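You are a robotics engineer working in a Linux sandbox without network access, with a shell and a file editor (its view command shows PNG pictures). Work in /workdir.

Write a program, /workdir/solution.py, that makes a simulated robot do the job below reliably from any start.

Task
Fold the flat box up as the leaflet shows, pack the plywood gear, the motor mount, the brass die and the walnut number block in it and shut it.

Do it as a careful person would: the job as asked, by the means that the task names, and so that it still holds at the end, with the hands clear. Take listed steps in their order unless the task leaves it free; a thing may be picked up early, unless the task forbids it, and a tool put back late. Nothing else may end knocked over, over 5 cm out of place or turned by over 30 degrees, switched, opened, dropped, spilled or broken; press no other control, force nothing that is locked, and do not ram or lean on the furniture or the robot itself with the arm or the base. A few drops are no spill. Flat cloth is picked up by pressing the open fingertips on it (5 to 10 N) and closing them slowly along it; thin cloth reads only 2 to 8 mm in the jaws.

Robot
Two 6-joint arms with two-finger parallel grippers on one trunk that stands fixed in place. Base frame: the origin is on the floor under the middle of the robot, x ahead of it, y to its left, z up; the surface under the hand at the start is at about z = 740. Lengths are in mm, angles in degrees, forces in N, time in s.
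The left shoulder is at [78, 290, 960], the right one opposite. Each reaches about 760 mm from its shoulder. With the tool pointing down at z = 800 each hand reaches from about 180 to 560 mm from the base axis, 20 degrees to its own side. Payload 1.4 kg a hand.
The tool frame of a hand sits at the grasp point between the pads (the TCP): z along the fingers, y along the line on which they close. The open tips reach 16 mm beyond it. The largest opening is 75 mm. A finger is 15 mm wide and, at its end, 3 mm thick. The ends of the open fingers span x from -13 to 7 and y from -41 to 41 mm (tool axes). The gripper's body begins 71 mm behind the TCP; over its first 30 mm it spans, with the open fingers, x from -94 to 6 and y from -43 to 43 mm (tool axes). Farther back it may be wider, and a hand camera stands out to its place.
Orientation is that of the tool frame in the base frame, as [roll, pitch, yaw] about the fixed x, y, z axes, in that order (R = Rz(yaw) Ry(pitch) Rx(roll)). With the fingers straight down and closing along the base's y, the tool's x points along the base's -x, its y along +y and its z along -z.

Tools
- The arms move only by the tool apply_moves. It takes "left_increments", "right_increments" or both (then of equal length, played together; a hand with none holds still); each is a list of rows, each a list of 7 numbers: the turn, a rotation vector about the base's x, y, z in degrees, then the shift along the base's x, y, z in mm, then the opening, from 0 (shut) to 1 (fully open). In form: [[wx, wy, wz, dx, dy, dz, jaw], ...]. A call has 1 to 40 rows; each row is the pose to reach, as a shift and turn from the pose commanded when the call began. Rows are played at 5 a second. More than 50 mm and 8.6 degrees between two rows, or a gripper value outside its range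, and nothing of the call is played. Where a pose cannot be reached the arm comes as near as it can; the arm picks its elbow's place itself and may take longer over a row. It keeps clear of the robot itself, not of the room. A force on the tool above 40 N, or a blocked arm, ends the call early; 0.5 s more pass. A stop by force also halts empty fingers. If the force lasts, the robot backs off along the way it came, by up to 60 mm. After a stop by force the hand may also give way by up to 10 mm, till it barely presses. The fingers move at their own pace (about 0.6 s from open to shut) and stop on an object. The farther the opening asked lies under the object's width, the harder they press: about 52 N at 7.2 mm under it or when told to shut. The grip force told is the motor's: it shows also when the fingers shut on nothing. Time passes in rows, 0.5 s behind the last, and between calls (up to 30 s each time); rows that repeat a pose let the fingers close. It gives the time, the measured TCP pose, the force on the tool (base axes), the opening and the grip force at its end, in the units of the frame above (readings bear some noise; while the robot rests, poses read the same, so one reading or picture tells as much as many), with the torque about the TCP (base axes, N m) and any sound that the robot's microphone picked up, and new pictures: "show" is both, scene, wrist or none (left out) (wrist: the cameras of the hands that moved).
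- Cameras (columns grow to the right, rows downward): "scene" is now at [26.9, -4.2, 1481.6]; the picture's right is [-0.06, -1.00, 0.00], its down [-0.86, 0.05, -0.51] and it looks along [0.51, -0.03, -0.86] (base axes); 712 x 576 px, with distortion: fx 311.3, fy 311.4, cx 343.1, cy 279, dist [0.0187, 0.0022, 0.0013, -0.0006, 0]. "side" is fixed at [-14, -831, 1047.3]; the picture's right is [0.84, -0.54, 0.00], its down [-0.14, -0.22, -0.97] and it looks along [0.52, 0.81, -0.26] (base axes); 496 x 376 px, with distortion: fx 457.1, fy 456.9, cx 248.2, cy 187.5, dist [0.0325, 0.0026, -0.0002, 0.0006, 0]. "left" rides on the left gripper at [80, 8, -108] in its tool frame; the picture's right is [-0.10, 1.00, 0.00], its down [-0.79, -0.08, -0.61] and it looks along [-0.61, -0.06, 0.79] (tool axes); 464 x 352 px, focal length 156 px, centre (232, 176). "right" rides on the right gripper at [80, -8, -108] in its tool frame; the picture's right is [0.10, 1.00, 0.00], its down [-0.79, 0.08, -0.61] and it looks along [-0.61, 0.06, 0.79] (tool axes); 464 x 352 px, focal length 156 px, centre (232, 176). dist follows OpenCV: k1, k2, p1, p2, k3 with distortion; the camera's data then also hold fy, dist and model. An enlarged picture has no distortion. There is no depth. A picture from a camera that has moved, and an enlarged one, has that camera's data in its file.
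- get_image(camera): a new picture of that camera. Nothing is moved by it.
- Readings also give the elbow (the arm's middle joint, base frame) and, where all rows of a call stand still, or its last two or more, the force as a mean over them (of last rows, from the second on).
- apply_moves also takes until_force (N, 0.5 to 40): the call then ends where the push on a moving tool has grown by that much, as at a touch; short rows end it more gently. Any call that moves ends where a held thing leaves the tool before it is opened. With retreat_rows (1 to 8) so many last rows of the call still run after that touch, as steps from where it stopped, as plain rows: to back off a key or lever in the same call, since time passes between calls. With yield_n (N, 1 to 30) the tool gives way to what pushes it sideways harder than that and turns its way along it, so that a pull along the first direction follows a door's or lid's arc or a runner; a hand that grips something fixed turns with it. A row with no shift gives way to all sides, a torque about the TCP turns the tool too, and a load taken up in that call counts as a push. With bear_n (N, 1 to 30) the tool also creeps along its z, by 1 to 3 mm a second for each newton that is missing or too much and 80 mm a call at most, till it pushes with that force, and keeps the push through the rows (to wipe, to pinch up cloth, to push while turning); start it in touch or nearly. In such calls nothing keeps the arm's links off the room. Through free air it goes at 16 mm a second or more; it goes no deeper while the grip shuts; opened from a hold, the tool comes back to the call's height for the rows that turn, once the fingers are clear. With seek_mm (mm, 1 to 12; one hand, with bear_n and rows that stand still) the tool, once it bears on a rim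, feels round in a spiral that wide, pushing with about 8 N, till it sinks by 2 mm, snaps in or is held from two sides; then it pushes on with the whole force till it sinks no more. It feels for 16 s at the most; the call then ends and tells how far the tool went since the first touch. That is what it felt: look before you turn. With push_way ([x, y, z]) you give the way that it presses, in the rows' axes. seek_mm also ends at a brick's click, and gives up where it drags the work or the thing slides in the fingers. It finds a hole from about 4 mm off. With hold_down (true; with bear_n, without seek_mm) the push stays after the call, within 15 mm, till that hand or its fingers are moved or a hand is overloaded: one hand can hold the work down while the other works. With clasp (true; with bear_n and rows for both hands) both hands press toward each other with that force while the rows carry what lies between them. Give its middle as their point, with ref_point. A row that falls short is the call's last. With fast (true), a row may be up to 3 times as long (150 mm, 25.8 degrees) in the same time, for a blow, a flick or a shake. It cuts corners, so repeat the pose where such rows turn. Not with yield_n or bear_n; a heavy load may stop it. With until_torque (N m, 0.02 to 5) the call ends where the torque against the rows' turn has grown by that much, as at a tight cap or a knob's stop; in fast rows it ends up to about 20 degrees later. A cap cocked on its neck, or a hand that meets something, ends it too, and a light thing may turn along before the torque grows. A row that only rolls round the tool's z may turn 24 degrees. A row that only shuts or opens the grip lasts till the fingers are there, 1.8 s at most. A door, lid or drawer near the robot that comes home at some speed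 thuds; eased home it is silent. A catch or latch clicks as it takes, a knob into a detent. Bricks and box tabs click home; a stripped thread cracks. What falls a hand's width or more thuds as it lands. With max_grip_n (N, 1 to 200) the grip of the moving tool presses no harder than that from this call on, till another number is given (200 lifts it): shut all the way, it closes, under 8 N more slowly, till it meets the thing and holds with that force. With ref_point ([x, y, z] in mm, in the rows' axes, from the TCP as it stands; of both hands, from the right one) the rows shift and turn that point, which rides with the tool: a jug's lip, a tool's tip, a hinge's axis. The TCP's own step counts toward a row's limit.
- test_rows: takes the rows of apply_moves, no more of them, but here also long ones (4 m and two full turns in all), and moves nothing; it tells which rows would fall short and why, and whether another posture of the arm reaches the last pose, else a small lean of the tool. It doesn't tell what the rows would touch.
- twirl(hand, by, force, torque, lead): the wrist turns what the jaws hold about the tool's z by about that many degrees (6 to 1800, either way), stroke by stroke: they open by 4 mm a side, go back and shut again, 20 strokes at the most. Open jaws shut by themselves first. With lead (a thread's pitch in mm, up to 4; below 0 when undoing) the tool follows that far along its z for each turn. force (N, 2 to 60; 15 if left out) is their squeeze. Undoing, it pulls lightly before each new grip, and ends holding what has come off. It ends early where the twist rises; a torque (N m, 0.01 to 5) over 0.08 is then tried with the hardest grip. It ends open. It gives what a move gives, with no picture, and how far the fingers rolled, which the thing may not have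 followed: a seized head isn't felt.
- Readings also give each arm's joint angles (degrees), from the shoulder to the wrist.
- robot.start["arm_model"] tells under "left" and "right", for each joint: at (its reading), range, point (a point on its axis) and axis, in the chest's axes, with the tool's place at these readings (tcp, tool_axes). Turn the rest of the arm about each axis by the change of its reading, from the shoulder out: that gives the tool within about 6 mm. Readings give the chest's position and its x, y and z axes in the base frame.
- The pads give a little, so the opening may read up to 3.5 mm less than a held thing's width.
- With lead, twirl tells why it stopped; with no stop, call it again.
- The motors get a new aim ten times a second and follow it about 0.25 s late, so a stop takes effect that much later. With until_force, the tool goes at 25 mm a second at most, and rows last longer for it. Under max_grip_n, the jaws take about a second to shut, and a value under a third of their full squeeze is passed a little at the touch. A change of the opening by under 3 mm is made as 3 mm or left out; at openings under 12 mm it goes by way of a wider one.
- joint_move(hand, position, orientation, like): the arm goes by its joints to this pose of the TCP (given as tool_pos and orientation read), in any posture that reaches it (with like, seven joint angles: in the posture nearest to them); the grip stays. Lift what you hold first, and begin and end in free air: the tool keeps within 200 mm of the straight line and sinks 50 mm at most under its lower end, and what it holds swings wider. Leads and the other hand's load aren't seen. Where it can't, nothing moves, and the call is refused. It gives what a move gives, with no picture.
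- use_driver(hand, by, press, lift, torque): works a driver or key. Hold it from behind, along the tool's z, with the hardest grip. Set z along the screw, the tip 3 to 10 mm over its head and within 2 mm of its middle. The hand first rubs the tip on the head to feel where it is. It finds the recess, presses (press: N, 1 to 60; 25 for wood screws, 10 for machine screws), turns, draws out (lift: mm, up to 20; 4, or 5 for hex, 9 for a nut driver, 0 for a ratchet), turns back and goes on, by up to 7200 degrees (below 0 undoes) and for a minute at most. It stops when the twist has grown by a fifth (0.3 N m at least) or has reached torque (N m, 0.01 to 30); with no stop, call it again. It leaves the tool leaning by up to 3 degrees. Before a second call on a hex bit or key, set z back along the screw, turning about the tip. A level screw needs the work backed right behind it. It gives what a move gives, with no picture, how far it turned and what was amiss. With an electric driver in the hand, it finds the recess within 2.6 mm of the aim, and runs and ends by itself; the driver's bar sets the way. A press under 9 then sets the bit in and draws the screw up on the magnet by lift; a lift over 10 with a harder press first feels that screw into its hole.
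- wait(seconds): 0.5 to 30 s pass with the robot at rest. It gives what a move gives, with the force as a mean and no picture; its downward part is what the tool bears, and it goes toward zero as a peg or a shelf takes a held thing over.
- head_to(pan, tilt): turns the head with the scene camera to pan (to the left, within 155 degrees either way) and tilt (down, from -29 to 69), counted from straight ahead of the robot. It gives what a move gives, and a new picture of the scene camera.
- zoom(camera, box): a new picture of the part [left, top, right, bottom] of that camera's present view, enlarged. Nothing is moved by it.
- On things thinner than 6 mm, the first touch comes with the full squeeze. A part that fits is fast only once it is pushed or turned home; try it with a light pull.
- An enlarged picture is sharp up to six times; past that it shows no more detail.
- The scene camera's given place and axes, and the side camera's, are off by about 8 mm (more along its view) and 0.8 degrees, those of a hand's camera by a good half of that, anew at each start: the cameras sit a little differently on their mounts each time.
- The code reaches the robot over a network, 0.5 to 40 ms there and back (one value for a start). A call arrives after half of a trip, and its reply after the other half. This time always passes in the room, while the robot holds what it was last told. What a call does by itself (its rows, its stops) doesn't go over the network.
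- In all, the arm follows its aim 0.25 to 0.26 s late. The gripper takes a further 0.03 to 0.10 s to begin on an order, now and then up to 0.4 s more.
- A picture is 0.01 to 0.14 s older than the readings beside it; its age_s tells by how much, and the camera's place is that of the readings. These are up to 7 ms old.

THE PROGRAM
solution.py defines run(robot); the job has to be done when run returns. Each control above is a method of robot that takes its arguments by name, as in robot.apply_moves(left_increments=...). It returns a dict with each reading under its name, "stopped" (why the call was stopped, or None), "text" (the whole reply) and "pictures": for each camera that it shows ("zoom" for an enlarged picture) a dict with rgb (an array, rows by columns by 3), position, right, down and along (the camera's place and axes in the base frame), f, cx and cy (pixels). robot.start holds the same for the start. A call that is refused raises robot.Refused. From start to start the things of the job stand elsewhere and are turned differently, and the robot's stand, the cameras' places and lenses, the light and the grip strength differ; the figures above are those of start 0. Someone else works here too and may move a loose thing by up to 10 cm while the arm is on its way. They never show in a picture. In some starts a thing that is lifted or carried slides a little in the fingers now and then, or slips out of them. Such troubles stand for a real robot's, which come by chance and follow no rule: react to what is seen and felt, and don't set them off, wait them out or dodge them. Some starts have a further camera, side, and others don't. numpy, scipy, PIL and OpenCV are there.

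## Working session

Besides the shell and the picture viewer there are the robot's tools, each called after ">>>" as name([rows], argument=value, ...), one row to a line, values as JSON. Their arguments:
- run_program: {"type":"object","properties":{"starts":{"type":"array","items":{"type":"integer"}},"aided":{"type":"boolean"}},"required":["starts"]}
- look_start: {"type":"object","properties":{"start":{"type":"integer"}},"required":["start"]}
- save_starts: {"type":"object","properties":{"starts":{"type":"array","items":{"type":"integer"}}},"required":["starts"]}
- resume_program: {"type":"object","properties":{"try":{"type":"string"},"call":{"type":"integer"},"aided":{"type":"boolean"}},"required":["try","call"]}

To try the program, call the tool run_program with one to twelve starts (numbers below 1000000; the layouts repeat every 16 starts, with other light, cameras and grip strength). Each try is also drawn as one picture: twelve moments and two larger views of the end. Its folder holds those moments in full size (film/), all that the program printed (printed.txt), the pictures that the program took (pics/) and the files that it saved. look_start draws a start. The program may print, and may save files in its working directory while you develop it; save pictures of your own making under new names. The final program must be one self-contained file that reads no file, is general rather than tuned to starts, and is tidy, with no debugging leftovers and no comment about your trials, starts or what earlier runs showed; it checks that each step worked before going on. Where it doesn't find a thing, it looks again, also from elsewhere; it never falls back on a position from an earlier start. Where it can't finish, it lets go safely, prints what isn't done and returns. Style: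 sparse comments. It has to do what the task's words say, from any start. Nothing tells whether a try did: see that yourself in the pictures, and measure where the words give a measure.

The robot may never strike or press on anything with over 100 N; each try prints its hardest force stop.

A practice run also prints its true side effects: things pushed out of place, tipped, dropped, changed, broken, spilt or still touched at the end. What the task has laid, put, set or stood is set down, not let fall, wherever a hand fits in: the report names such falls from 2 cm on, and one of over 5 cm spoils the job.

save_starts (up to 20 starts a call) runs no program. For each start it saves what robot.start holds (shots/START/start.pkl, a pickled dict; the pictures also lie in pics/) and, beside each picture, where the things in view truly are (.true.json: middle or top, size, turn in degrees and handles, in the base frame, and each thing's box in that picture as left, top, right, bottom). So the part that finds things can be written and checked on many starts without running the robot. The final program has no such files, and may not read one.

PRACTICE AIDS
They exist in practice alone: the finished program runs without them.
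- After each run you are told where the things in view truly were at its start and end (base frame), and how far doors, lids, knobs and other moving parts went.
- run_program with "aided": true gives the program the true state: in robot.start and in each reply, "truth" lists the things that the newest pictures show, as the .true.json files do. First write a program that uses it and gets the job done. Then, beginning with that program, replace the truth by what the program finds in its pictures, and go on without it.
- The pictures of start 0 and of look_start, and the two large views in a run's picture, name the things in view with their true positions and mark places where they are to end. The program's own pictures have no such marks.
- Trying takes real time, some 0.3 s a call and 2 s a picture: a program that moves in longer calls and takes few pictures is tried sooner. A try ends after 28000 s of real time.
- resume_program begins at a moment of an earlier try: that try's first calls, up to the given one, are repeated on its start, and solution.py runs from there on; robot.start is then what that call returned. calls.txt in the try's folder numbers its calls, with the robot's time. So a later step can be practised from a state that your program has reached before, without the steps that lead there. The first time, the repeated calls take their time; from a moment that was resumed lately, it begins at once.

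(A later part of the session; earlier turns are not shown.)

```bash
cd /workdir; cat > solution.py <<'EOF'
import numpy as np
from PIL import Image
def run(robot):
    s=robot.start
    print(s['left_tool_pos'],s['right_tool_pos'])
    for t in s.get('truth',[]): print(t)
    r=robot.joint_move(hand='right',position=[250,-520,1050],orientation=[180,0,180])
    print(r['text'])
    r=robot.get_image(camera='scene')
    print(r['text'])
    for i,b in enumerate([[180,0,500,240],[195,30,345,140],[330,0,480,110],[205,100,355,200],[345,60,495,170],[300,250,620,480]]):
        r=robot.zoom(camera='scene',box=b)
        p=r['pictures']['zoom']
        print({k:(v if k!='rgb' else v.shape) for k,v in p.items()})
        Image.fromarray(p['rgb']).save(f'z{i}.png')
    print(r['text'])
    print([m for m in dir(robot) if not m.startswith('_')])
EOF
```

```text
(no output)
```

>>> run_program(starts=[14], aided=true)

```text
start 14: the program crashed; ended at 0 s after 1 calls; force stops 0; side effects: none; picture: runs/002_start14/film.png
truly, at the start (base frame, mm): flat box middle [325.0, -154.0, 741.0], turned 123.0 degrees; plywood gear middle [702.0, 155.0, 749.0], turned 101.0 degrees; flat box inside top [324.0, -155.0, 743.0], turned 123.0 degrees; motor mount middle [558.0, -33.0, 748.0], turned 109.0 degrees; brass die middle [504.0, 60.0, 748.0], turned 18.0 degrees; walnut number block middle [713.0, -9.0, 749.0], turned 27.0 degrees; flat box right side middle [264.0, -60.0, 741.0], turned to -0.0 degrees (shut 90.0, open 0.0); flat box back wall middle [236.0, -213.0, 741.0], turned to -0.0 degrees (shut 90.0, open 0.0); flat box front wall middle [415.0, -96.0, 741.0], turned to -0.0 degrees (shut 90.0, open 0.0); flat box right back ear middle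 [175.0, -119.0, 741.0], turned to 0.0 degrees (shut 90.0, open 0.0); flat box right front ear middle [354.0, -2.0, 741.0], turned to -0.0 degrees (shut 90.0, open 0.0); flat box left side middle [387.0, -248.0, 741.0], turned to 0.0 degrees (shut 90.0, open 0.0); flat box wall top middle [439.0, -80.0, 741.0], turned to -0.0 degrees (shut 90.0, open 0.0); flat box inner wall middle [463.0, -64.0, 741.0], turned to -0.0 degrees (shut 90.0, open 0.0); flat box left back ear middle [297.0, -306.0, 741.0], turned to 0.0 degrees (shut 90.0, open 0.0); flat box left front ear middle [477.0, -189.0, 741.0], turned to -0.0 degrees (shut 90.0, open 0.0)
truly, at the end (base frame, mm): flat box middle [325.0, -154.0, 741.0], turned 123.0 degrees; plywood gear middle [702.0, 155.0, 749.0], turned 101.0 degrees; flat box inside top [324.0, -155.0, 743.0], turned 123.0 degrees; motor mount middle [558.0, -33.0, 748.0], turned 109.0 degrees; brass die middle [504.0, 60.0, 748.0], turned 18.0 degrees; walnut number block middle [713.0, -9.0, 749.0], turned 27.0 degrees; flat box right side middle [264.0, -60.0, 741.0], turned to -0.0 degrees (shut 90.0, open 0.0); flat box back wall middle [236.0, -213.0, 741.0], turned to -0.0 degrees (shut 90.0, open 0.0); flat box front wall middle [415.0, -96.0, 741.0], turned to -0.0 degrees (shut 90.0, open 0.0); flat box right back ear middle [175.0, -119.0, 741.0], turned to 0.0 degrees (shut 90.0, open 0.0); flat box right front ear middle [354.0, -2.0, 741.0], turned to -0.0 degrees (shut 90.0, open 0.0); flat box left side middle [387.0, -248.0, 741.0], turned to 0.0 degrees (shut 90.0, open 0.0); flat box wall top middle [439.0, -80.0, 741.0], turned to -0.0 degrees (shut 90.0, open 0.0); flat box inner wall middle [463.0, -64.0, 741.0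], turned to -0.0 degrees (shut 90.0, open 0.0); flat box left back ear middle [297.0, -306.0, 741.0], turned to 0.0 degrees (shut 90.0, open 0.0); flat box left front ear middle [477.0, -189.0, 741.0], turned to -0.0 degrees (shut 90.0, open 0.0)
truly, parts that move: flat box right side turns from 90 (shut) to 0 (open) degrees: -0 at the start, -0 to -0 on the way, -0 at the end; flat box back wall turns from 90 (shut) to 0 (open) degrees: -0 at the start, -0 to -0 on the way, -0 at the end; flat box front wall turns from 90 (shut) to 0 (open) degrees: -0 at the start, -0 to -0 on the way, -0 at the end; flat box right back ear turns from 90 (shut) to 0 (open) degrees: 0 at the start, 0 to 0 on the way, 0 at the end; flat box right front ear turns from 90 (shut) to 0 (open) degrees: -0 at the start, -0 to -0 on the way, -0 at the end; flat box left side turns from 90 (shut) to 0 (open) degrees: 0 at the start, 0 to 0 on the way, 0 at the end; flat box wall top turns from 90 (shut) to 0 (open) degrees: -0 at the start, -0 to -0 on the way, -0 at the end; flat box inner wall turns from 90 (shut) to 0 (open) degrees: -0 at the start, -0 to -0 on the way, -0 at the end
741.0], 'now': -0.0, 'shut_open': [90.0, 0.0]}
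{'name': 'flat box back wall', 'centre': [236.0, -213.0, 741.0], 'moves': 'turns', 'axis': [-0.55, 0.84, 0.0], 'pivot': [257.0, -199.0, 741.0], 'now': -0.0, 'shut_open': [90.0, 0.0]}
{'name': 'flat box front wall', 'centre': [415.0, -96.0, 741.0], 'moves': 'turns', 'axis': [0.55, -0.84, 0.0], 'pivot': [394.0, -110.0, 741.0], 'now': -0.0, 'shut_open': [90.0, 0.0]}
{'name': 'flat box right back ear', 'centre': [175.0, -119.0, 741.0], 'handles': [[159.0, -134.0, 741.0]], 'moves': 'turns', 'axis': [-0.55, 0.84, 0.0], 'pivot': [198.0, -103.0, 741.0], 'now': 0.0, 'shut_open': [90.0, 0.0]}
{'name': 'flat box right front ear', 'centre': [354.0, -2.0, 741.0], 'handles': [[376.0, 7.0, 741.0]], 'moves': 'turns', 'axis': [0.55, -0.84, 0.0], 'pivot': [329.0, -17.0, 741.0], 'now': -0.0, 'shut_open': [90.0, 0.0]}
{'name': 'flat box left side', 'centre': [387.0, -248.0, 741.0], 'moves': 'turns', 'axis': [-0.84, -0.55, 0.0], 'pivot': [373.0, -227.0, 741.0], 'now': 0.0, 'shut_open': [90.0, 0.0]}
{'name': 'flat box wall top', 'centre': [439.0, -80.0, 741.0], 'moves': 'turns', 'axis': [0.55, -0.84, 0.0], 'pivot': [436.0, -82.0, 741.0], 'now': -0.0, 'shut_open': [90.0, 0.0]}
{'name': 'flat box inner wall', 'centre': [463.0, -64.0, 741.0], 'handles': [[478.0, -55.0, 741.0]], 'moves': 'turns', 'axis': [0.55, -0.84, 0.0], 'pivot': [442.0, -78.0, 741.0], 'now': -0.0, 'shut_open': [90.0, 0.0]}
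{'name': 'flat box left back ear', 'centre': [297.0, -306.0, 741.0], 'handles': [[273.0, -310.0, 741.0]], 'moves': 'turns', 'axis': [-0.55, 0.84, 0.0], 'pivot': [322.0, -291.0, 741.0], 'now': 0.0, 'shut_open': [90.0, 0.0]}
{'name': 'flat box left front ear', 'centre': [477.0, -189.0, 741.0], 'handles': [[490.0, -168.0, 741.0]], 'moves': 'turns', 'axis': [0.55, -0.84, 0.0], 'pivot': [453.0, -206.0, 741.0], 'now': -0.0, 'shut_open': [90.0, 0.0]}
Traceback (most recent call last):
  File "solution.py", line 7, in run
    r=robot.joint_move(hand='right',position=[250,-520,1050],orientation=[180,0,180])
Refused: it found no way there; nothing moved
```

```bash
cd /workdir; ls -R runs | head -30; cat > solution.py <<'EOF'
import numpy as np
from PIL import Image
def run(robot):
    s=robot.start
    print(s['left_tool_pos'],s['right_tool_pos'])
    p=np.array(s['right_tool_pos'])
    d=np.array([230,-520,1100])-p
    n=12
    rows=[[0,0,0,*(d*(i+1)/n),1] for i in range(n)]
    print(robot.test_rows(right_increments=rows)['text'])
    r=robot.apply_moves(right_increments=rows)
    print(r['text'])
    r=robot.get_image(camera='scene')
    print(r['text'])
    for i,b in enumerate([[180,0,500,240],[195,30,345,140],[330,0,480,110],[205,100,355,200],[345,60,495,170],[300,250,620,480]]):
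        r=robot.zoom(camera='scene',box=b)
        p=r['pictures']['zoom']
        print({k:(v if k!='rgb' else v.shape) for k,v in p.items()})
        Image.fromarray(p['rgb']).save(f'z{i}.png')
    print(r['text'])
EOF
```

```text
runs:
002_start14

runs/002_start14:
film
film.png
pics
printed.txt
solution.py

runs/002_start14/film:
00_0s.png
01_0s.png
02_0s.png
03_0s.png
04_0s.png
05_0s.png
06_0s.png
07_0s.png
08_0s.png
09_0s.png
10_0s.png
11_0s.png

runs/002_start14/pics:
000_left.json
000_left.png
000_right.json
000_right.png
000_scene.json
```

>>> run_program(starts=[14], aided=true)

```text
start 14: the program ran to its end; ended at 4 s after 9 calls; force stops 0; side effects: none; picture: runs/003_start14/film.png
truly, at the start (base frame, mm): flat box middle [325.0, -154.0, 741.0], turned 123.0 degrees; plywood gear middle [702.0, 155.0, 749.0], turned 101.0 degrees; flat box inside top [324.0, -155.0, 743.0], turned 123.0 degrees; motor mount middle [558.0, -33.0, 748.0], turned 109.0 degrees; brass die middle [504.0, 60.0, 748.0], turned 18.0 degrees; walnut number block middle [713.0, -9.0, 749.0], turned 27.0 degrees; flat box right side middle [264.0, -60.0, 741.0], turned to -0.0 degrees (shut 90.0, open 0.0); flat box back wall middle [236.0, -213.0, 741.0], turned to -0.0 degrees (shut 90.0, open 0.0); flat box front wall middle [415.0, -96.0, 741.0], turned to -0.0 degrees (shut 90.0, open 0.0); flat box right back ear middle [175.0, -119.0, 741.0], turned to 0.0 degrees (shut 90.0, open 0.0); flat box right front ear middle [354.0, -2.0, 741.0], turned to -0.0 degrees (shut 90.0, open 0.0); flat box left side middle [387.0, -248.0, 741.0], turned to 0.0 degrees (shut 90.0, open 0.0); flat box wall top middle [439.0, -80.0, 741.0], turned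 to -0.0 degrees (shut 90.0, open 0.0); flat box inner wall middle [463.0, -64.0, 741.0], turned to -0.0 degrees (shut 90.0, open 0.0); flat box left back ear middle [297.0, -306.0, 741.0], turned to 0.0 degrees (shut 90.0, open 0.0); flat box left front ear middle [477.0, -189.0, 741.0], turned to -0.0 degrees (shut 90.0, open 0.0)
truly, at the end (base frame, mm): flat box middle [325.0, -154.0, 741.0], turned 123.0 degrees; plywood gear middle [702.0, 155.0, 749.0], turned 101.0 degrees; flat box inside top [324.0, -155.0, 743.0], turned 123.0 degrees; motor mount middle [558.0, -33.0, 748.0], turned 109.0 degrees; brass die middle [504.0, 60.0, 748.0], turned 18.0 degrees; walnut number block middle [713.0, -9.0, 749.0], turned 27.0 degrees; flat box left back ear middle [297.0, -306.0, 741.0], turned to 0.0 degrees (shut 90.0, open 0.0); flat box left lid wing middle [203.0, -356.0, 741.0], turned to 0.0 degrees (shut 90.0, open 0.0); flat box back wall middle [236.0, -213.0, 741.0], turned to -0.0 degrees (shut 90.0, open 0.0); flat box left side middle [387.0, -248.0, 741.0], turned to 0.0 degrees (shut 90.0, open 0.0); flat box lid middle [150.0, -269.0, 741.0], turned to -0.0 degrees (shut 90.0, open 0.0); flat box lid flap middle [69.0, -322.0, 741.0], turned to 0.0 degrees (shut 90.0, open 0.0); flat box right back ear middle [175.0, -119.0, 741.0], turned to 0.0 degrees (shut 90.0, open 0.0); flat box right lid wing middle [92.0, -185.0, 741.0], turned to 0.0 degrees (shut 90.0, open 0.0); flat box left front ear middle [477.0, -189.0, 741.0], turned to -0.0 degrees (shut 90.0, open 0.0); flat box right side middle [264.0, -60.0, 741.0], turned to -0.0 degrees (shut 90.0, open 0.0)
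truly, parts that move: flat box right side turns from 90 (shut) to 0 (open) degrees: -0 at the start, -0 to -0 on the way, -0 at the end; flat box back wall turns from 90 (shut) to 0 (open) degrees: -0 at the start, -0 to -0 on the way, -0 at the end; flat box front wall turns from 90 (shut) to 0 (open) degrees: -0 at the start, -0 to -0 on the way, -0 at the end; flat box right back ear turns from 90 (shut) to 0 (open) degrees: 0 at the start, 0 to 0 on the way, 0 at the end; flat box right front ear turns from 90 (shut) to 0 (open) degrees: -0 at the start, -0 to -0 on the way, -0 at the end; flat box left side turns from 90 (shut) to 0 (open) degrees: 0 at the start, 0 to 0 on the way, 0 at the end; flat box wall top turns from 90 (shut) to 0 (open) degrees: -0 at the start, -0 to -0 on the way, -0 at the end; flat box inner wall turns from 90 (shut) to 0 (open) degrees: -0 at the start, -0 to -0 on the way, -0 at the end
ool_pos: [274.0, 444.3, 993.0]
left_orientation: [179.6, -0.8, -179.4]
left_contact_force: [0.7, -0.2, -0.4]
left_wrist_torque: [0.02, -0.05, -0.01]
left_gripper_width: 75.1
left_grip_force: 0.0
left_joint angles: [-28.9, 5.6, 0.0, 96.0, 78.9, 90.8, -28.2]
left_elbow: [100.0, 321.9, 1223.1]
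right_tool_pos: [273.7, -312.7, 1027.3]
right_orientation: [179.5, -1.1, 179.0]
right_contact_force: [0.5, 0.9, -0.9]
right_wrist_torque: [-0.03, -0.01, 0.01]
right_gripper_width: 75.1
right_grip_force: 0.0
right_joint angles: [-3.2, -1.3, 0.0, 95.3, 87.1, 89.6, -2.2]
right_elbow: [74.0, -301.1, 1224.1]
right hand out of reach, approached as far as the arm can: row 6 (row 6: joint 4 at its end (1 is at the shoulder); short by 12.0 mm and 0.0 degrees)
right joints allow a turn about the tool's z of: [70.0, -60.0]
chest position: [-0.0, -0.1, 959.9]
chest axes: [[1.0, 0.0, 0.0], [0.0, 1.0, 0.0], [0.0, 0.0, 1.0]]
taken
{'position': array([ 260.4,  285.7, 1783.4]), 'right': array([-0.8847, -0.4662,  0.    ]), 'down': array([-0.4147,  0.7868, -0.4571]), 'along': array([ 0.2131, -0.4044, -0.8894]), 'f': 1769.4, 'cx': 362.7, 'cy': 642.1, 'age_s': 0.1, 'rgb': (577, 712, 3)}
{'position': array([ 260.4,  285.7, 1783.4]), 'right': array([-0.8847, -0.4662,  0.    ]), 'down': array([-0.4147,  0.7868, -0.4571]), 'along': array([ 0.2131, -0.4044, -0.8894]), 'f': 3776.6, 'cx': 702.8, 'cy': 1209.7, 'age_s': 0.035, 'rgb': (577, 712, 3)}
{'position': array([ 260.4,  285.7, 1783.4]), 'right': array([-0.8847, -0.4662,  0.    ]), 'down': array([-0.4147,  0.7868, -0.4571]), 'along': array([ 0.2131, -0.4044, -0.8894]), 'f': 3774.5, 'cx': 61.8, 'cy': 1351.2, 'age_s': 0.092, 'rgb': (577, 712, 3)}
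{'position': array([ 260.4,  285.7, 1783.4]), 'right': array([-0.8847, -0.4662,  0.    ]), 'down': array([-0.4147,  0.7868, -0.4571]), 'along': array([ 0.2131, -0.4044, -0.8894]), 'f': 3774.5, 'cx': 655.1, 'cy': 901.0, 'age_s': 0.04, 'rgb': (577, 712, 3)}
{'position': array([ 260.4,  285.7, 1783.4]), 'right': array([-0.8847, -0.4662,  0.    ]), 'down': array([-0.4147,  0.7868, -0.4571]), 'along': array([ 0.2131, -0.4044, -0.8894]), 'f': 3774.5, 'cx': -9.2, 'cy': 1067.0, 'age_s': 0.081, 'rgb': (577, 712, 3)}
{'position': array([ 260.4,  285.7, 1783.4]), 'right': array([-0.8847, -0.4662,  0.    ]), 'down': array([-0.4147,  0.7868, -0.4571]), 'along': array([ 0.2131, -0.4044, -0.8894]), 'f': 1770.8, 'cx': 96.0, 'cy': 97.6, 'age_s': 0.081, 'rgb': (577, 712, 3)}
2.23 times; it has an f, cx and cy of its own
```

```bash
cd /workdir; ls runs/003_start14; cat runs/003_start14/printed.txt | head -30; python3 -c "
from PIL import Image
im=Image.new('RGB',(712*2,577*2))
for i in range(4):
    im.paste(Image.open(f'runs/003_start14/z{i+1}.png'),((i%2)*712,(i//2)*577))
im.save('/tmp/a.png')
"
```

```text
calls.txt
film
film.png
pics
printed.txt
solution.py
z0.png
z1.png
z2.png
z3.png
z4.png
z5.png
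[274.0, 444.3, 993.0] [306.8, -130.2, 977.6]
right hand would fall short: row 6, 7, 8, 9, 10, 11, 12 (row 6: joint 4 at its end (1 is at the shoulder); short by 12.0 mm and 0.0 degrees; no clear posture reaches the last pose from here; it does with the tool turned by [-30.0, 0.0, 0.0] degrees about the base axes)
t: 1.8
left_tool_pos: [274.0, 444.3, 993.0]
left_orientation: [179.6, -0.8, -179.4]
left_contact_force: [0.7, -0.2, -0.4]
left_wrist_torque: [0.02, -0.05, -0.01]
left_gripper_width: 75.1
left_grip_force: 0.0
left_joint angles: [-28.9, 5.6, 0.0, 96.0, 78.9, 90.8, -28.2]
left_elbow: [100.0, 321.9, 1223.1]
right_tool_pos: [273.7, -312.7, 1027.3]
right_orientation: [179.5, -1.1, 179.0]
right_contact_force: [0.5, 0.9, -0.9]
right_wrist_torque: [-0.03, -0.01, 0.01]
right_gripper_width: 75.1
right_grip_force: 0.0
right_joint angles: [-3.2, -1.3, 0.0, 95.3, 87.1, 89.6, -2.2]
right_elbow: [74.0, -301.1, 1224.1]
right hand out of reach, approached as far as the arm can: row 6 (row 6: joint 4 at its end (1 is at the shoulder); short by 12.0 mm and 0.0 degrees)
right joints allow a turn about the tool's z of: [70.0, -60.0]
chest position: [-0.0, -0.1, 959.9]
chest axes: [[1.0, 0.0, 0.0], [0.0, 1.0, 0.0], [0.0, 0.0, 1.0]]
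taken
{'position': array([ 260.4,  285.7, 1783.4]), 'right': array([-0.8847, -0.4662,  0.    ]), 'down': array([-0.4147,  0.7868, -0.4571]), 'along': array([ 0.2131, -0.4044, -0.8894]), 'f': 1769.4, 'cx': 362.7, 'cy': 642.1, 'age_s': 0.1, 'rgb': (577, 712, 3)}
{'position': array([ 260.4,  285.7, 1783.4]), 'right': array([-0.8847, -0.4662,  0.    ]), 'down': array([-0.4147,  0.7868, -0.4571]), 'along': array([ 0.2131, -0.4044, -0.8894]), 'f': 3776.6, 'cx': 702.8, 'cy': 1209.7, 'age_s': 0.035, 'rgb': (577, 712, 3)}
{'position': array([ 260.4,  285.7, 1783.4]), 'right': array([-0.8847, -0.4662,  0.    ]), 'down': array([-0.4147,  0.7868, -0.4571]), 'along': array([ 0.2131, -0.4044, -0.8894]), 'f': 3774.5, 'cx': 61.8, 'cy': 1351.2, 'age_s': 0.092, 'rgb': (577, 712, 3)}
{'position': array([ 260.4,  285.7, 1783.4]), 'right': array([-0.8847, -0.4662,  0.    ]), 'down': array([-0.4147,  0.7868, -0.4571]), 'along': array([ 0.2131, -0.4044, -0.8894]), 'f': 3774.5, 'cx': 655.1, 'cy': 901.0, 'age_s': 0.04, 'rgb': (577, 712, 3)}
{'position': array([ 260.4,  285.7, 1783.4]), 'right': array([-0.8847, -0.4662,  0.    ]), 'down': array([-0.4147,  0.7868, -0.4571]), 'along': array([ 0.2131, -0.4044, -0.8894]), 'f': 3774.5, 'cx': -9.2, 'cy': 1067.0, 'age_s': 0.081, 'rgb': (577, 712, 3)}
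{'position': array([ 260.4,  285.7, 1783.4]), 'right': array([-0.8847, -0.4662,  0.    ]), 'down': array([-0.4147,  0.7868, -0.4571]), 'along': array([ 0.2131, -0.4044, -0.8894]), 'f': 1770.8, 'cx': 96.0, 'cy': 97.6, 'age_s': 0.081, 'rgb': (577, 712, 3)}
```

View /tmp/a.png

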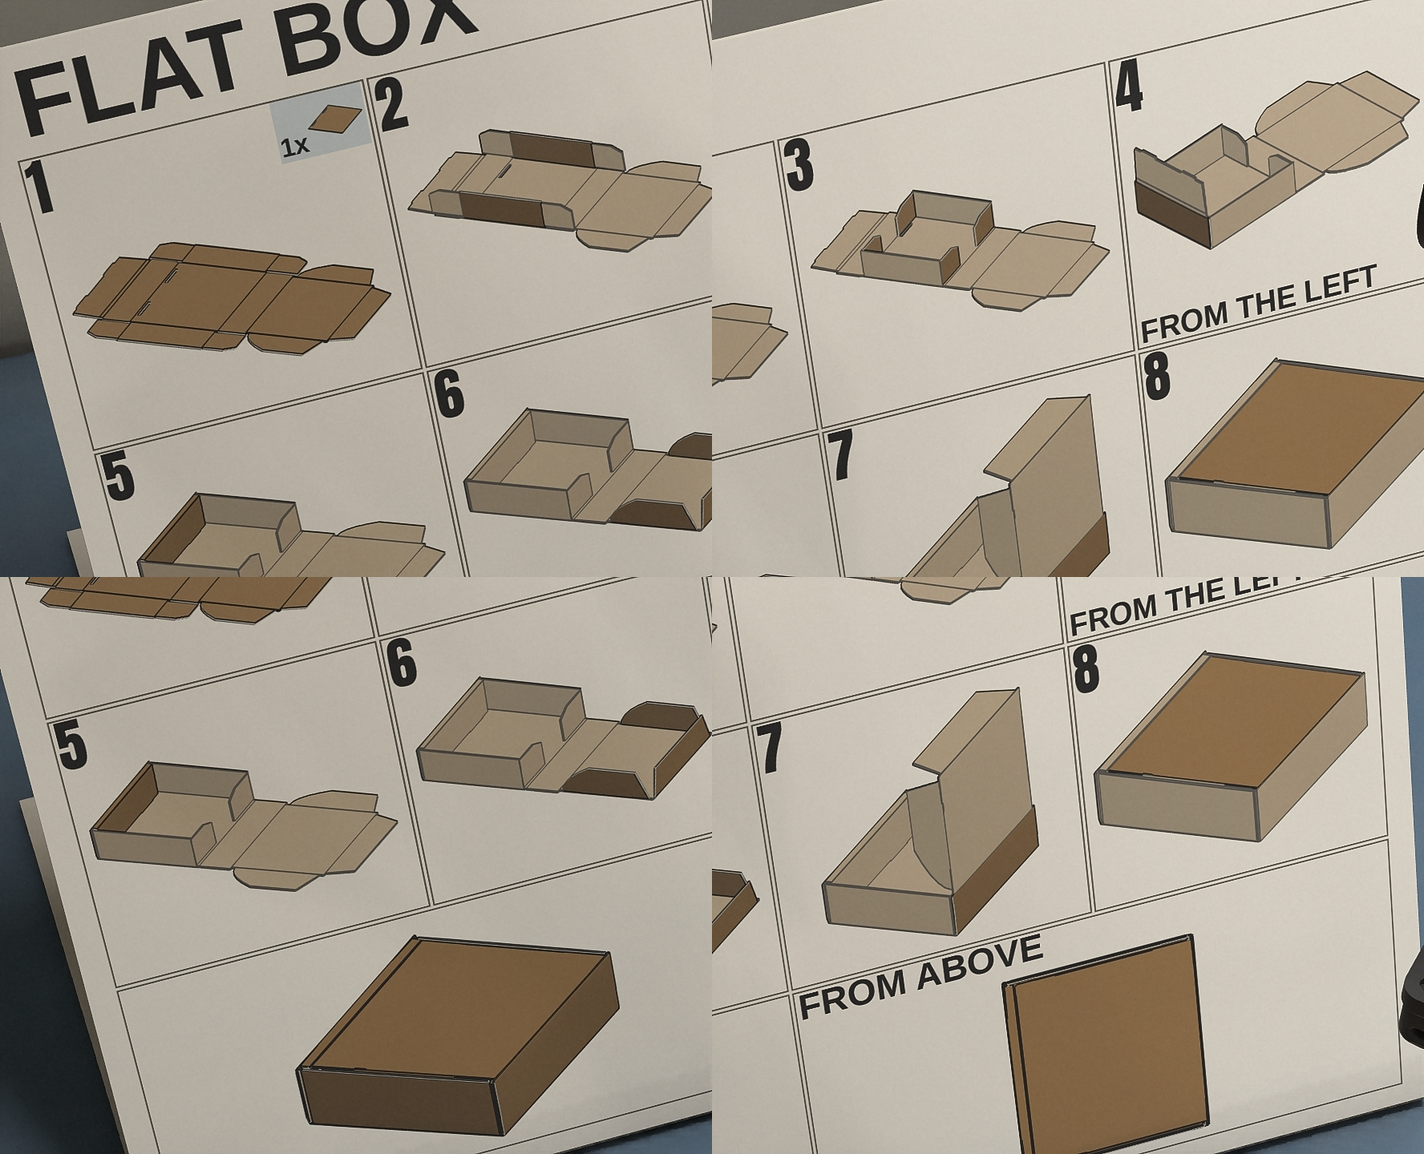

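View /workdir/runs/003_start14/film.png

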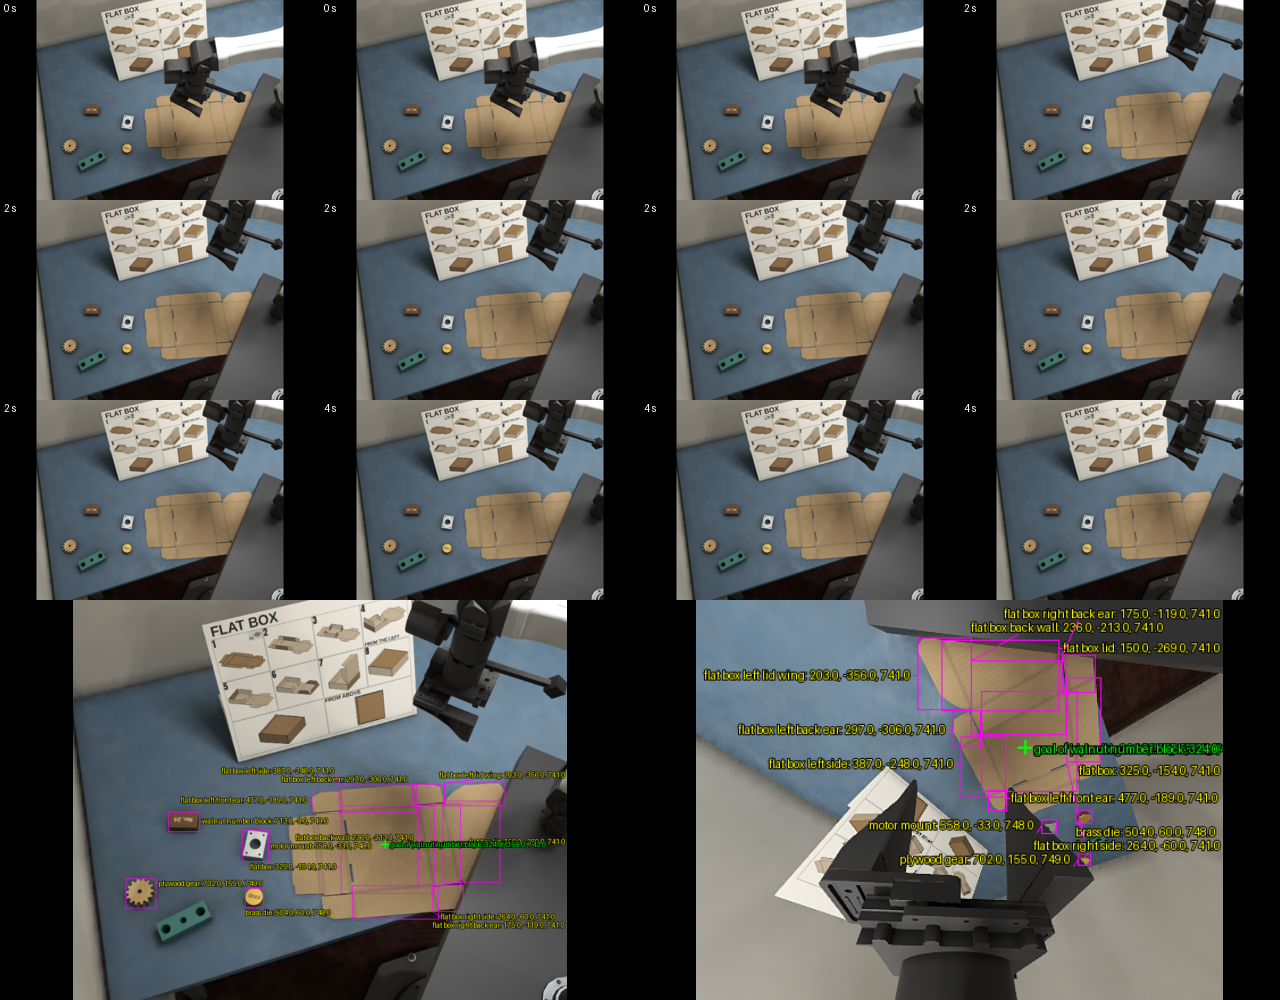

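```bash
cd /workdir; pip list 2>/dev/null | head -40; which gcc g++ cc; cat > /tmp/g.py <<'EOF'
import json,pickle,glob
import numpy as np
from collections import defaultdict
acc=defaultdict(list)
for i in range(16):
    T={}
    for f in glob.glob(f'/workdir/shots/{i}/pics/*.true.json'):
        for t in json.load(open(f))['things']: T[t['name']]=t
    b=T['flat box']; a=np.radians(b['yaw']-90); u=np.array([np.cos(a),np.sin(a)]); v=np.array([-u[1],u[0]]); c=np.array(b['centre'][:2])
    L=lambda p:((np.array(p[:2])-c)@u,(np.array(p[:2])-c)@v)
    for n,t in T.items():
        if n.startswith('flat box ') and 'pivot' in t:
            acc[n].append([*L(t['centre']),*L(t['pivot']),*(L(t['handles'][0]) if 'handles' in t else (0,0))])
    if 'box leaflet' in T: print(i,T['box leaflet'])
    print(i,[n for n in T if not n.startswith('flat')][4:])
for n,a in acc.items(): print(n,len(a),np.round(np.mean(a,0),1))
for i in [0,5,9]:
  s=pickle.load(open(f'/workdir/shots/{i}/start.pkl','rb'))
  for side in ['left','right']:
    m=s['arm_model'][side]; P=np.array(m['point']); A=np.array(m['axis']); R=np.array(m['tool_axes']).T; t=np.array(m['tcp'])
    W=P[5]+A[5]*((P[6]-P[5])@A[5])
    d=P[3]-P[1]; e=P[4]-P[3]
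    print(side,P[0],np.linalg.norm(P[1,:2]-P[0,:2]),np.linalg.norm(d),np.linalg.norm(e),np.linalg.norm(W-P[4]),np.round(R.T@(t-W),2), 'ang',np.degrees(np.arctan2(np.hypot(*d[:2]),d[2]))-m['at'][1],np.degrees(np.arctan2(np.hypot(*e[:2]),e[2]))-m['at'][1]-m['at'][3], np.round(R.T@A[6],3),m['at'])
EOF
python3 /tmp/g.py
```

```text
0 []
1 ['carriage']
2 []
3 ['carriage']
4 []
5 []
6 {'name': 'box leaflet', 'centre': [551.0, -376.0, 873.0], 'size': [420.0, 193.0, 265.0], 'yaw': -138.0, 'tilt': 0, 'foot_top_z': [740.0, 1005.0], 'box': [0, 157, 139, 327]}
6 ['box leaflet']
7 ['carriage']
8 ['carriage']
9 []
10 {'name': 'box leaflet', 'centre': [476.0, -488.0, 873.0], 'size': [420.0, 193.0, 265.0], 'yaw': -139.0, 'tilt': 0, 'foot_top_z': [740.0, 1005.0], 'box': [0, 174, 119, 352]}
10 ['carriage', 'box leaflet']
11 ['carriage']
12 ['carriage']
13 {'name': 'box leaflet', 'centre': [504.0, -398.0, 873.0], 'size': [420.0, 193.0, 265.0], 'yaw': -141.0, 'tilt': 0, 'foot_top_z': [740.0, 1005.0], 'box': [0, 144, 148, 334]}
13 ['box leaflet']
14 []
15 []
flat box back wall 16 [-1.073e+02  1.000e-01 -8.180e+01  1.000e-01  0.000e+00  0.000e+00]
flat box left back ear 14 [-106.7 -111.9  -78.2 -112.7 -128.8 -101.9]
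flat box left side 15 [-1.000e-01 -1.121e+02 -0.000e+00 -8.660e+01  0.000e+00  0.000e+00]
flat box lid 6 [-209.3    0.5 -132.7    0.3    0.     0. ]
flat box right back ear 10 [-106.5  112.1  -78.   112.8 -128.4  108. ]
flat box right front ear 14 [107.4 111.8  78.3 112.7 130.4 107.4]
flat box right side 15 [  0.2 112.2   0.2  86.4   0.    0. ]
flat box left lid wing 6 [-212.5 -101.6 -209.4  -81.9 -224.4 -117.2]
flat box right lid wing 3 [-212.1  102.7 -209.2   82.7 -224.3  117.8]
flat box front wall 16 [ 1.073e+02 -2.000e-01  8.150e+01 -1.000e-01  0.000e+00  0.000e+00]
flat box wall top 14 [ 1.361e+02 -1.000e-01  1.326e+02 -0.000e+00  0.000e+00  0.000e+00]
flat box inner wall 12 [ 1.645e+02 -3.000e-01  1.395e+02 -1.000e-01  1.816e+02 -5.000e-01]
flat box left front ear 9 [ 107.8 -111.9   78.5 -112.7  130.4 -101.8]
left [ 60.  300.  -40.9] 20.000249998437514 264.0359634595257 252.2631166064512 74.07090372552892 [ 4.394e+01 -5.000e-02  1.663e+02] ang -0.0021147726566947966 -13.761701950954873 [ 0.  0. -1.] [28.37, 10.4, 0.0, 93.18, 75.89, 90.51, 27.48]
right [  60.  -300.   -40.9] 20.017991907281797 263.98047276266476 252.2086041355449 73.9588945596931 [ 4.4010e+01 -1.0000e-02  1.6627e+02] ang -0.0021335222240033147 -13.75654931242255 [-0.  0.  1.] [21.52, 21.45, 0.0, 85.83, 72.49, 89.32, 21.05]
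left [ 60.  300.  -40.9] 20.03521899056759 263.9675358827293 252.2952833486984 74.06995587829806 [ 4.3940e+01 -3.0000e-02  1.6628e+02] ang -0.004621881523784843 -13.773486708469079 [ 0.  0. -1.] [26.58, 7.52, 0.0, 94.55, 77.4, 90.59, 25.79]
right [  60.  -300.   -40.9] 20.036965838170204 263.95702301700555 252.23814144573774 74.00940570548238 [ 4.3940e+01 -3.0000e-02  1.6628e+02] ang -0.011447065492973252 -13.768469041070901 [-0.  0.  1.] [27.34, 9.56, 0.0, 92.8, 77.78, 89.19, 26.75]
left [ 60.  300.  -40.9] 20.0529299604821 263.9251598464989 252.23167921575595 73.94273328125384 [4.4040e+01 4.0000e-02 1.6629e+02] ang -0.011515231274874083 -13.773712194527434 [-0.  0. -1.] [50.97, 30.17, 0.0, 67.71, 81.63, 90.4, 50.12]
right [  60.  -300.   -40.9] 20.012246250733575 264.0490295380765 252.24117427573162 73.99103790817593 [ 43.93   0.   166.31] ang -0.0010331077785163956 -13.748282242832374 [ 0. -0.  1.] [1.9, 5.11, 0.0, 98.82, 75.94, 90.07, 1.5]which: no gcc in (/usr/local/sbin:/usr/local/bin:/usr/sbin:/usr/bin:/sbin:/bin)
which: no g++ in (/usr/local/sbin:/usr/local/bin:/usr/sbin:/usr/bin:/sbin:/bin)
which: no cc in (/usr/local/sbin:/usr/local/bin:/usr/sbin:/usr/bin:/sbin:/bin)
```

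```bash
mkdir -p /workdir/dev; cd /workdir/dev; cat > kin.py <<'EOF'
import time
import numpy as np
import cv2
from scipy.spatial.transform import Rotation
from scipy.optimize import least_squares
from scipy import ndimage

SIGN = {'left': -1.0, 'right': 1.0}
Q_LOW = np.array([-148.0, -88.0, 2.0, -88.0, 2.0, -118.0])
Q_HIGH = np.array([173.0, 118.0, 175.0, 88.0, 178.0, 118.0])
UPPER, FORE, FORE_BEND, WRIST = 264.0, 252.24, 13.76, 74.0
TCP_IN_WRIST = np.array([44.0, 0.0, 166.3])
UP = np.array([0.0, 0.0, 1.0])


def vec(*a):
    return np.array(a, float)


def unit(v):
    v = np.asarray(v, float)
    return v / np.linalg.norm(v)


def rx(a):
    c, s = np.cos(np.radians(a)), np.sin(np.radians(a))
    return np.array([[1, 0, 0], [0, c, -s], [0, s, c]])


def ry(a):
    c, s = np.cos(np.radians(a)), np.sin(np.radians(a))
    return np.array([[c, 0, s], [0, 1, 0], [-s, 0, c]])


def rz(a):
    c, s = np.cos(np.radians(a)), np.sin(np.radians(a))
    return np.array([[c, -s, 0], [s, c, 0], [0, 0, 1]])


def rot(v):
    return cv2.Rodrigues(np.radians(np.asarray(v, float)))[0]


def rotvec(R):
    return np.degrees(Rotation.from_matrix(R).as_rotvec())


def pose(R=np.eye(3), p=(0, 0, 0)):
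    T = np.eye(4)
    T[:3, :3] = R
    T[:3, 3] = p
    return T


def inv(T):
    return pose(T[:3, :3].T, -T[:3, :3].T @ T[:3, 3])


def apply(T, p):
    return np.asarray(p, float) @ T[:3, :3].T + T[:3, 3]


def arm_root(side):
    return vec(60.0, -300.0 * SIGN[side], 960.0)


def chain(side, q):
    """Shoulder, elbow, wrist pitch joint, wrist centre and the tool's pose."""
    s = SIGN[side]
    Z = rz(s * q[0])
    shoulder = arm_root(side) + 20 * Z[:, 0]
    elbow = shoulder + UPPER * (Z @ ry(q[1]))[:, 2]
    pitch = elbow + FORE * (Z @ ry(q[1] + q[2] - FORE_BEND))[:, 2]
    A = Z @ ry(q[1] + q[2] + q[3])
    wrist = pitch + WRIST * A[:, 2]
    R = A @ rx(s * (q[4] - 90)) @ rz(s * q[5])
    return shoulder, elbow, pitch, wrist, pose(R, wrist + R @ TCP_IN_WRIST)


def fk(side, q):
    return chain(side, q)[4]


def ik(side, T):
    """Joint angles, and how far the nearest joint is from its end (below 0: out of reach)."""
    s = SIGN[side]
    w = T[:3, 3] - T[:3, :3] @ TCP_IN_WRIST - arm_root(side)
    phi = np.degrees(np.arctan2(w[1], w[0]))
    M = rz(-phi) @ T[:3, :3]
    a = np.arctan2(M[0, 2], M[2, 2]) % (2 * np.pi)
    c = -np.degrees(np.arcsin(np.clip(M[1, 2], -1, 1)))
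    d = np.degrees(np.arctan2(M[1, 0], M[1, 1]))
    r, h = np.hypot(w[0], w[1]) - 20 - WRIST * np.sin(a), w[2] - WRIST * np.cos(a)
    span = np.hypot(r, h)
    bend = np.arccos(np.clip((span ** 2 - UPPER ** 2 - FORE ** 2) / (2 * UPPER * FORE), -1, 1))
    q2 = np.degrees(np.arctan2(r, h) - np.arctan2(FORE * np.sin(bend), UPPER + FORE * np.cos(bend)))
    q3 = np.degrees(bend) + FORE_BEND
    q = vec(s * phi, q2, q3, np.degrees(a) - q2 - q3, 90 + s * c, s * d)
    return q, min((q - Q_LOW).min(), (Q_HIGH - q).min(), UPPER + FORE - span)
EOF
cat > off.py <<'EOF'
import json,pickle,glob
import numpy as np, cv2
from PIL import Image
def start(i): return pickle.load(open(f'/workdir/shots/{i}/start.pkl','rb'))
def truth(i):
    T={}
    for f in glob.glob(f'/workdir/shots/{i}/pics/*.true.json'):
        for t in json.load(open(f))['things']: T[t['name']]=t
    return T
def loadpic(path):
    p=json.load(open(path.replace('.png','.json')))
    p={k:(np.array(v) if isinstance(v,list) else v) for k,v in p.items()}
    p['rgb']=np.array(Image.open(path).convert('RGB'))
    return p
def proj(p,X):
    X=np.asarray(X,float)-p['position']
    z=X@p['along']; x=X@p['right']/z; y=X@p['down']/z
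    if 'dist' in p:
        k1,k2,p1,p2,k3=p['dist']; r2=x*x+y*y; g=1+k1*r2+k2*r2**2+k3*r2**3
        x,y=x*g+2*p1*x*y+p2*(r2+2*x*x), y*g+p1*(r2+2*y*y)+2*p2*x*y
    u=np.stack([p['f']*x+p['cx'],p.get('fy',p['f'])*y+p['cy']],-1)
    u[z<1]=-1e4
    return u
def rect(p,X):
    u=proj(p,X).astype(np.float32)
    return cv2.remap(p['rgb'],u[...,0],u[...,1],cv2.INTER_LINEAR)
def montage(ims,cols,path,scale=1):
    ims=[np.array(Image.open(i).convert('RGB')) if isinstance(i,str) else i for i in ims]
    if scale!=1: ims=[cv2.resize(i,None,fx=scale,fy=scale,interpolation=cv2.INTER_AREA) for i in ims]
    h=max(i.shape[0] for i in ims); w=max(i.shape[1] for i in ims)
    M=np.zeros((h*((len(ims)+cols-1)//cols),w*cols,3),np.uint8)
    for k,i in enumerate(ims): M[k//cols*h:k//cols*h+i.shape[0],k%cols*w:k%cols*w+i.shape[1]]=i
    Image.fromarray(M).save(path)
EOF
python3 - <<'EOF'
from kin import *
from off import *
for i in [0,9]:
  s=start(i)
  for side in SIGN:
    q=np.delete(s[side+'_joint angles'],2); T=fk(side,q)
    print(T[:3,3].round(1),s[side+'_tool_pos'],Rotation.from_matrix(T[:3,:3]).as_euler('xyz',degrees=True).round(1),s[side+'_orientation'],ik(side,T)[0]-q)
ims=[]
for i in range(16):
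    p=start(i)['pictures']['scene']
    xs=np.arange(950,-50,-3.);ys=np.arange(650,-700,-3.)
    X=np.stack([*np.meshgrid(xs,ys,indexing='ij'),np.full((len(xs),len(ys)),740.)],-1)
    im=rect(p,X)
    im=np.clip(im*(110/im[im>0].mean()),0,255).astype(np.uint8)
    for y in (300,-300): cv2.circle(im,(int((650-y)/3),int((950-60)/3)),4,(255,0,0),-1); cv2.circle(im,(int((650-y)/3),int((950-60)/3)),int(600/3),(255,0,0),1)
    cv2.line(im,(0,int(750/3)),(450,int(750/3)),(255,255,0),1)
    cv2.putText(im,str(i),(5,25),0,0.9,(255,255,0),2)
    ims.append(im)
montage(ims,4,'/tmp/a.png')
EOF
```

```text
[299.9 148.8 979.6] [300.3, 148.9, 979.5] [179.8   0.7 179.1] [179.8, 0.7, 179.1] [-7.10542736e-15  1.42108547e-14  0.00000000e+00 -1.42108547e-14
  0.00000000e+00 -7.10542736e-15]
[ 358.9 -163.   950.4] [358.9, -163.2, 950.1] [ 179.2    0.  -179.6] [179.3, 0.0, -179.5] [ 0.00000000e+00  0.00000000e+00  0.00000000e+00 -1.42108547e-14
  0.00000000e+00 -3.55271368e-15]
[272.3 -14.  973.2] [272.2, -13.6, 973.3] [-179.9    0.6  179.1] [-179.9, 0.6, 179.2] [ 7.10542736e-15  1.06581410e-14 -1.42108547e-14  0.00000000e+00
  0.00000000e+00  0.00000000e+00]
[ 312.4 -290.8  981.9] [312.3, -290.7, 981.8] [-179.9    0.2 -179.6] [-179.9, 0.1, -179.6] [ 7.10542736e-15 -1.77635684e-14  0.00000000e+00  1.42108547e-14
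  0.00000000e+00  7.54951657e-15]
```

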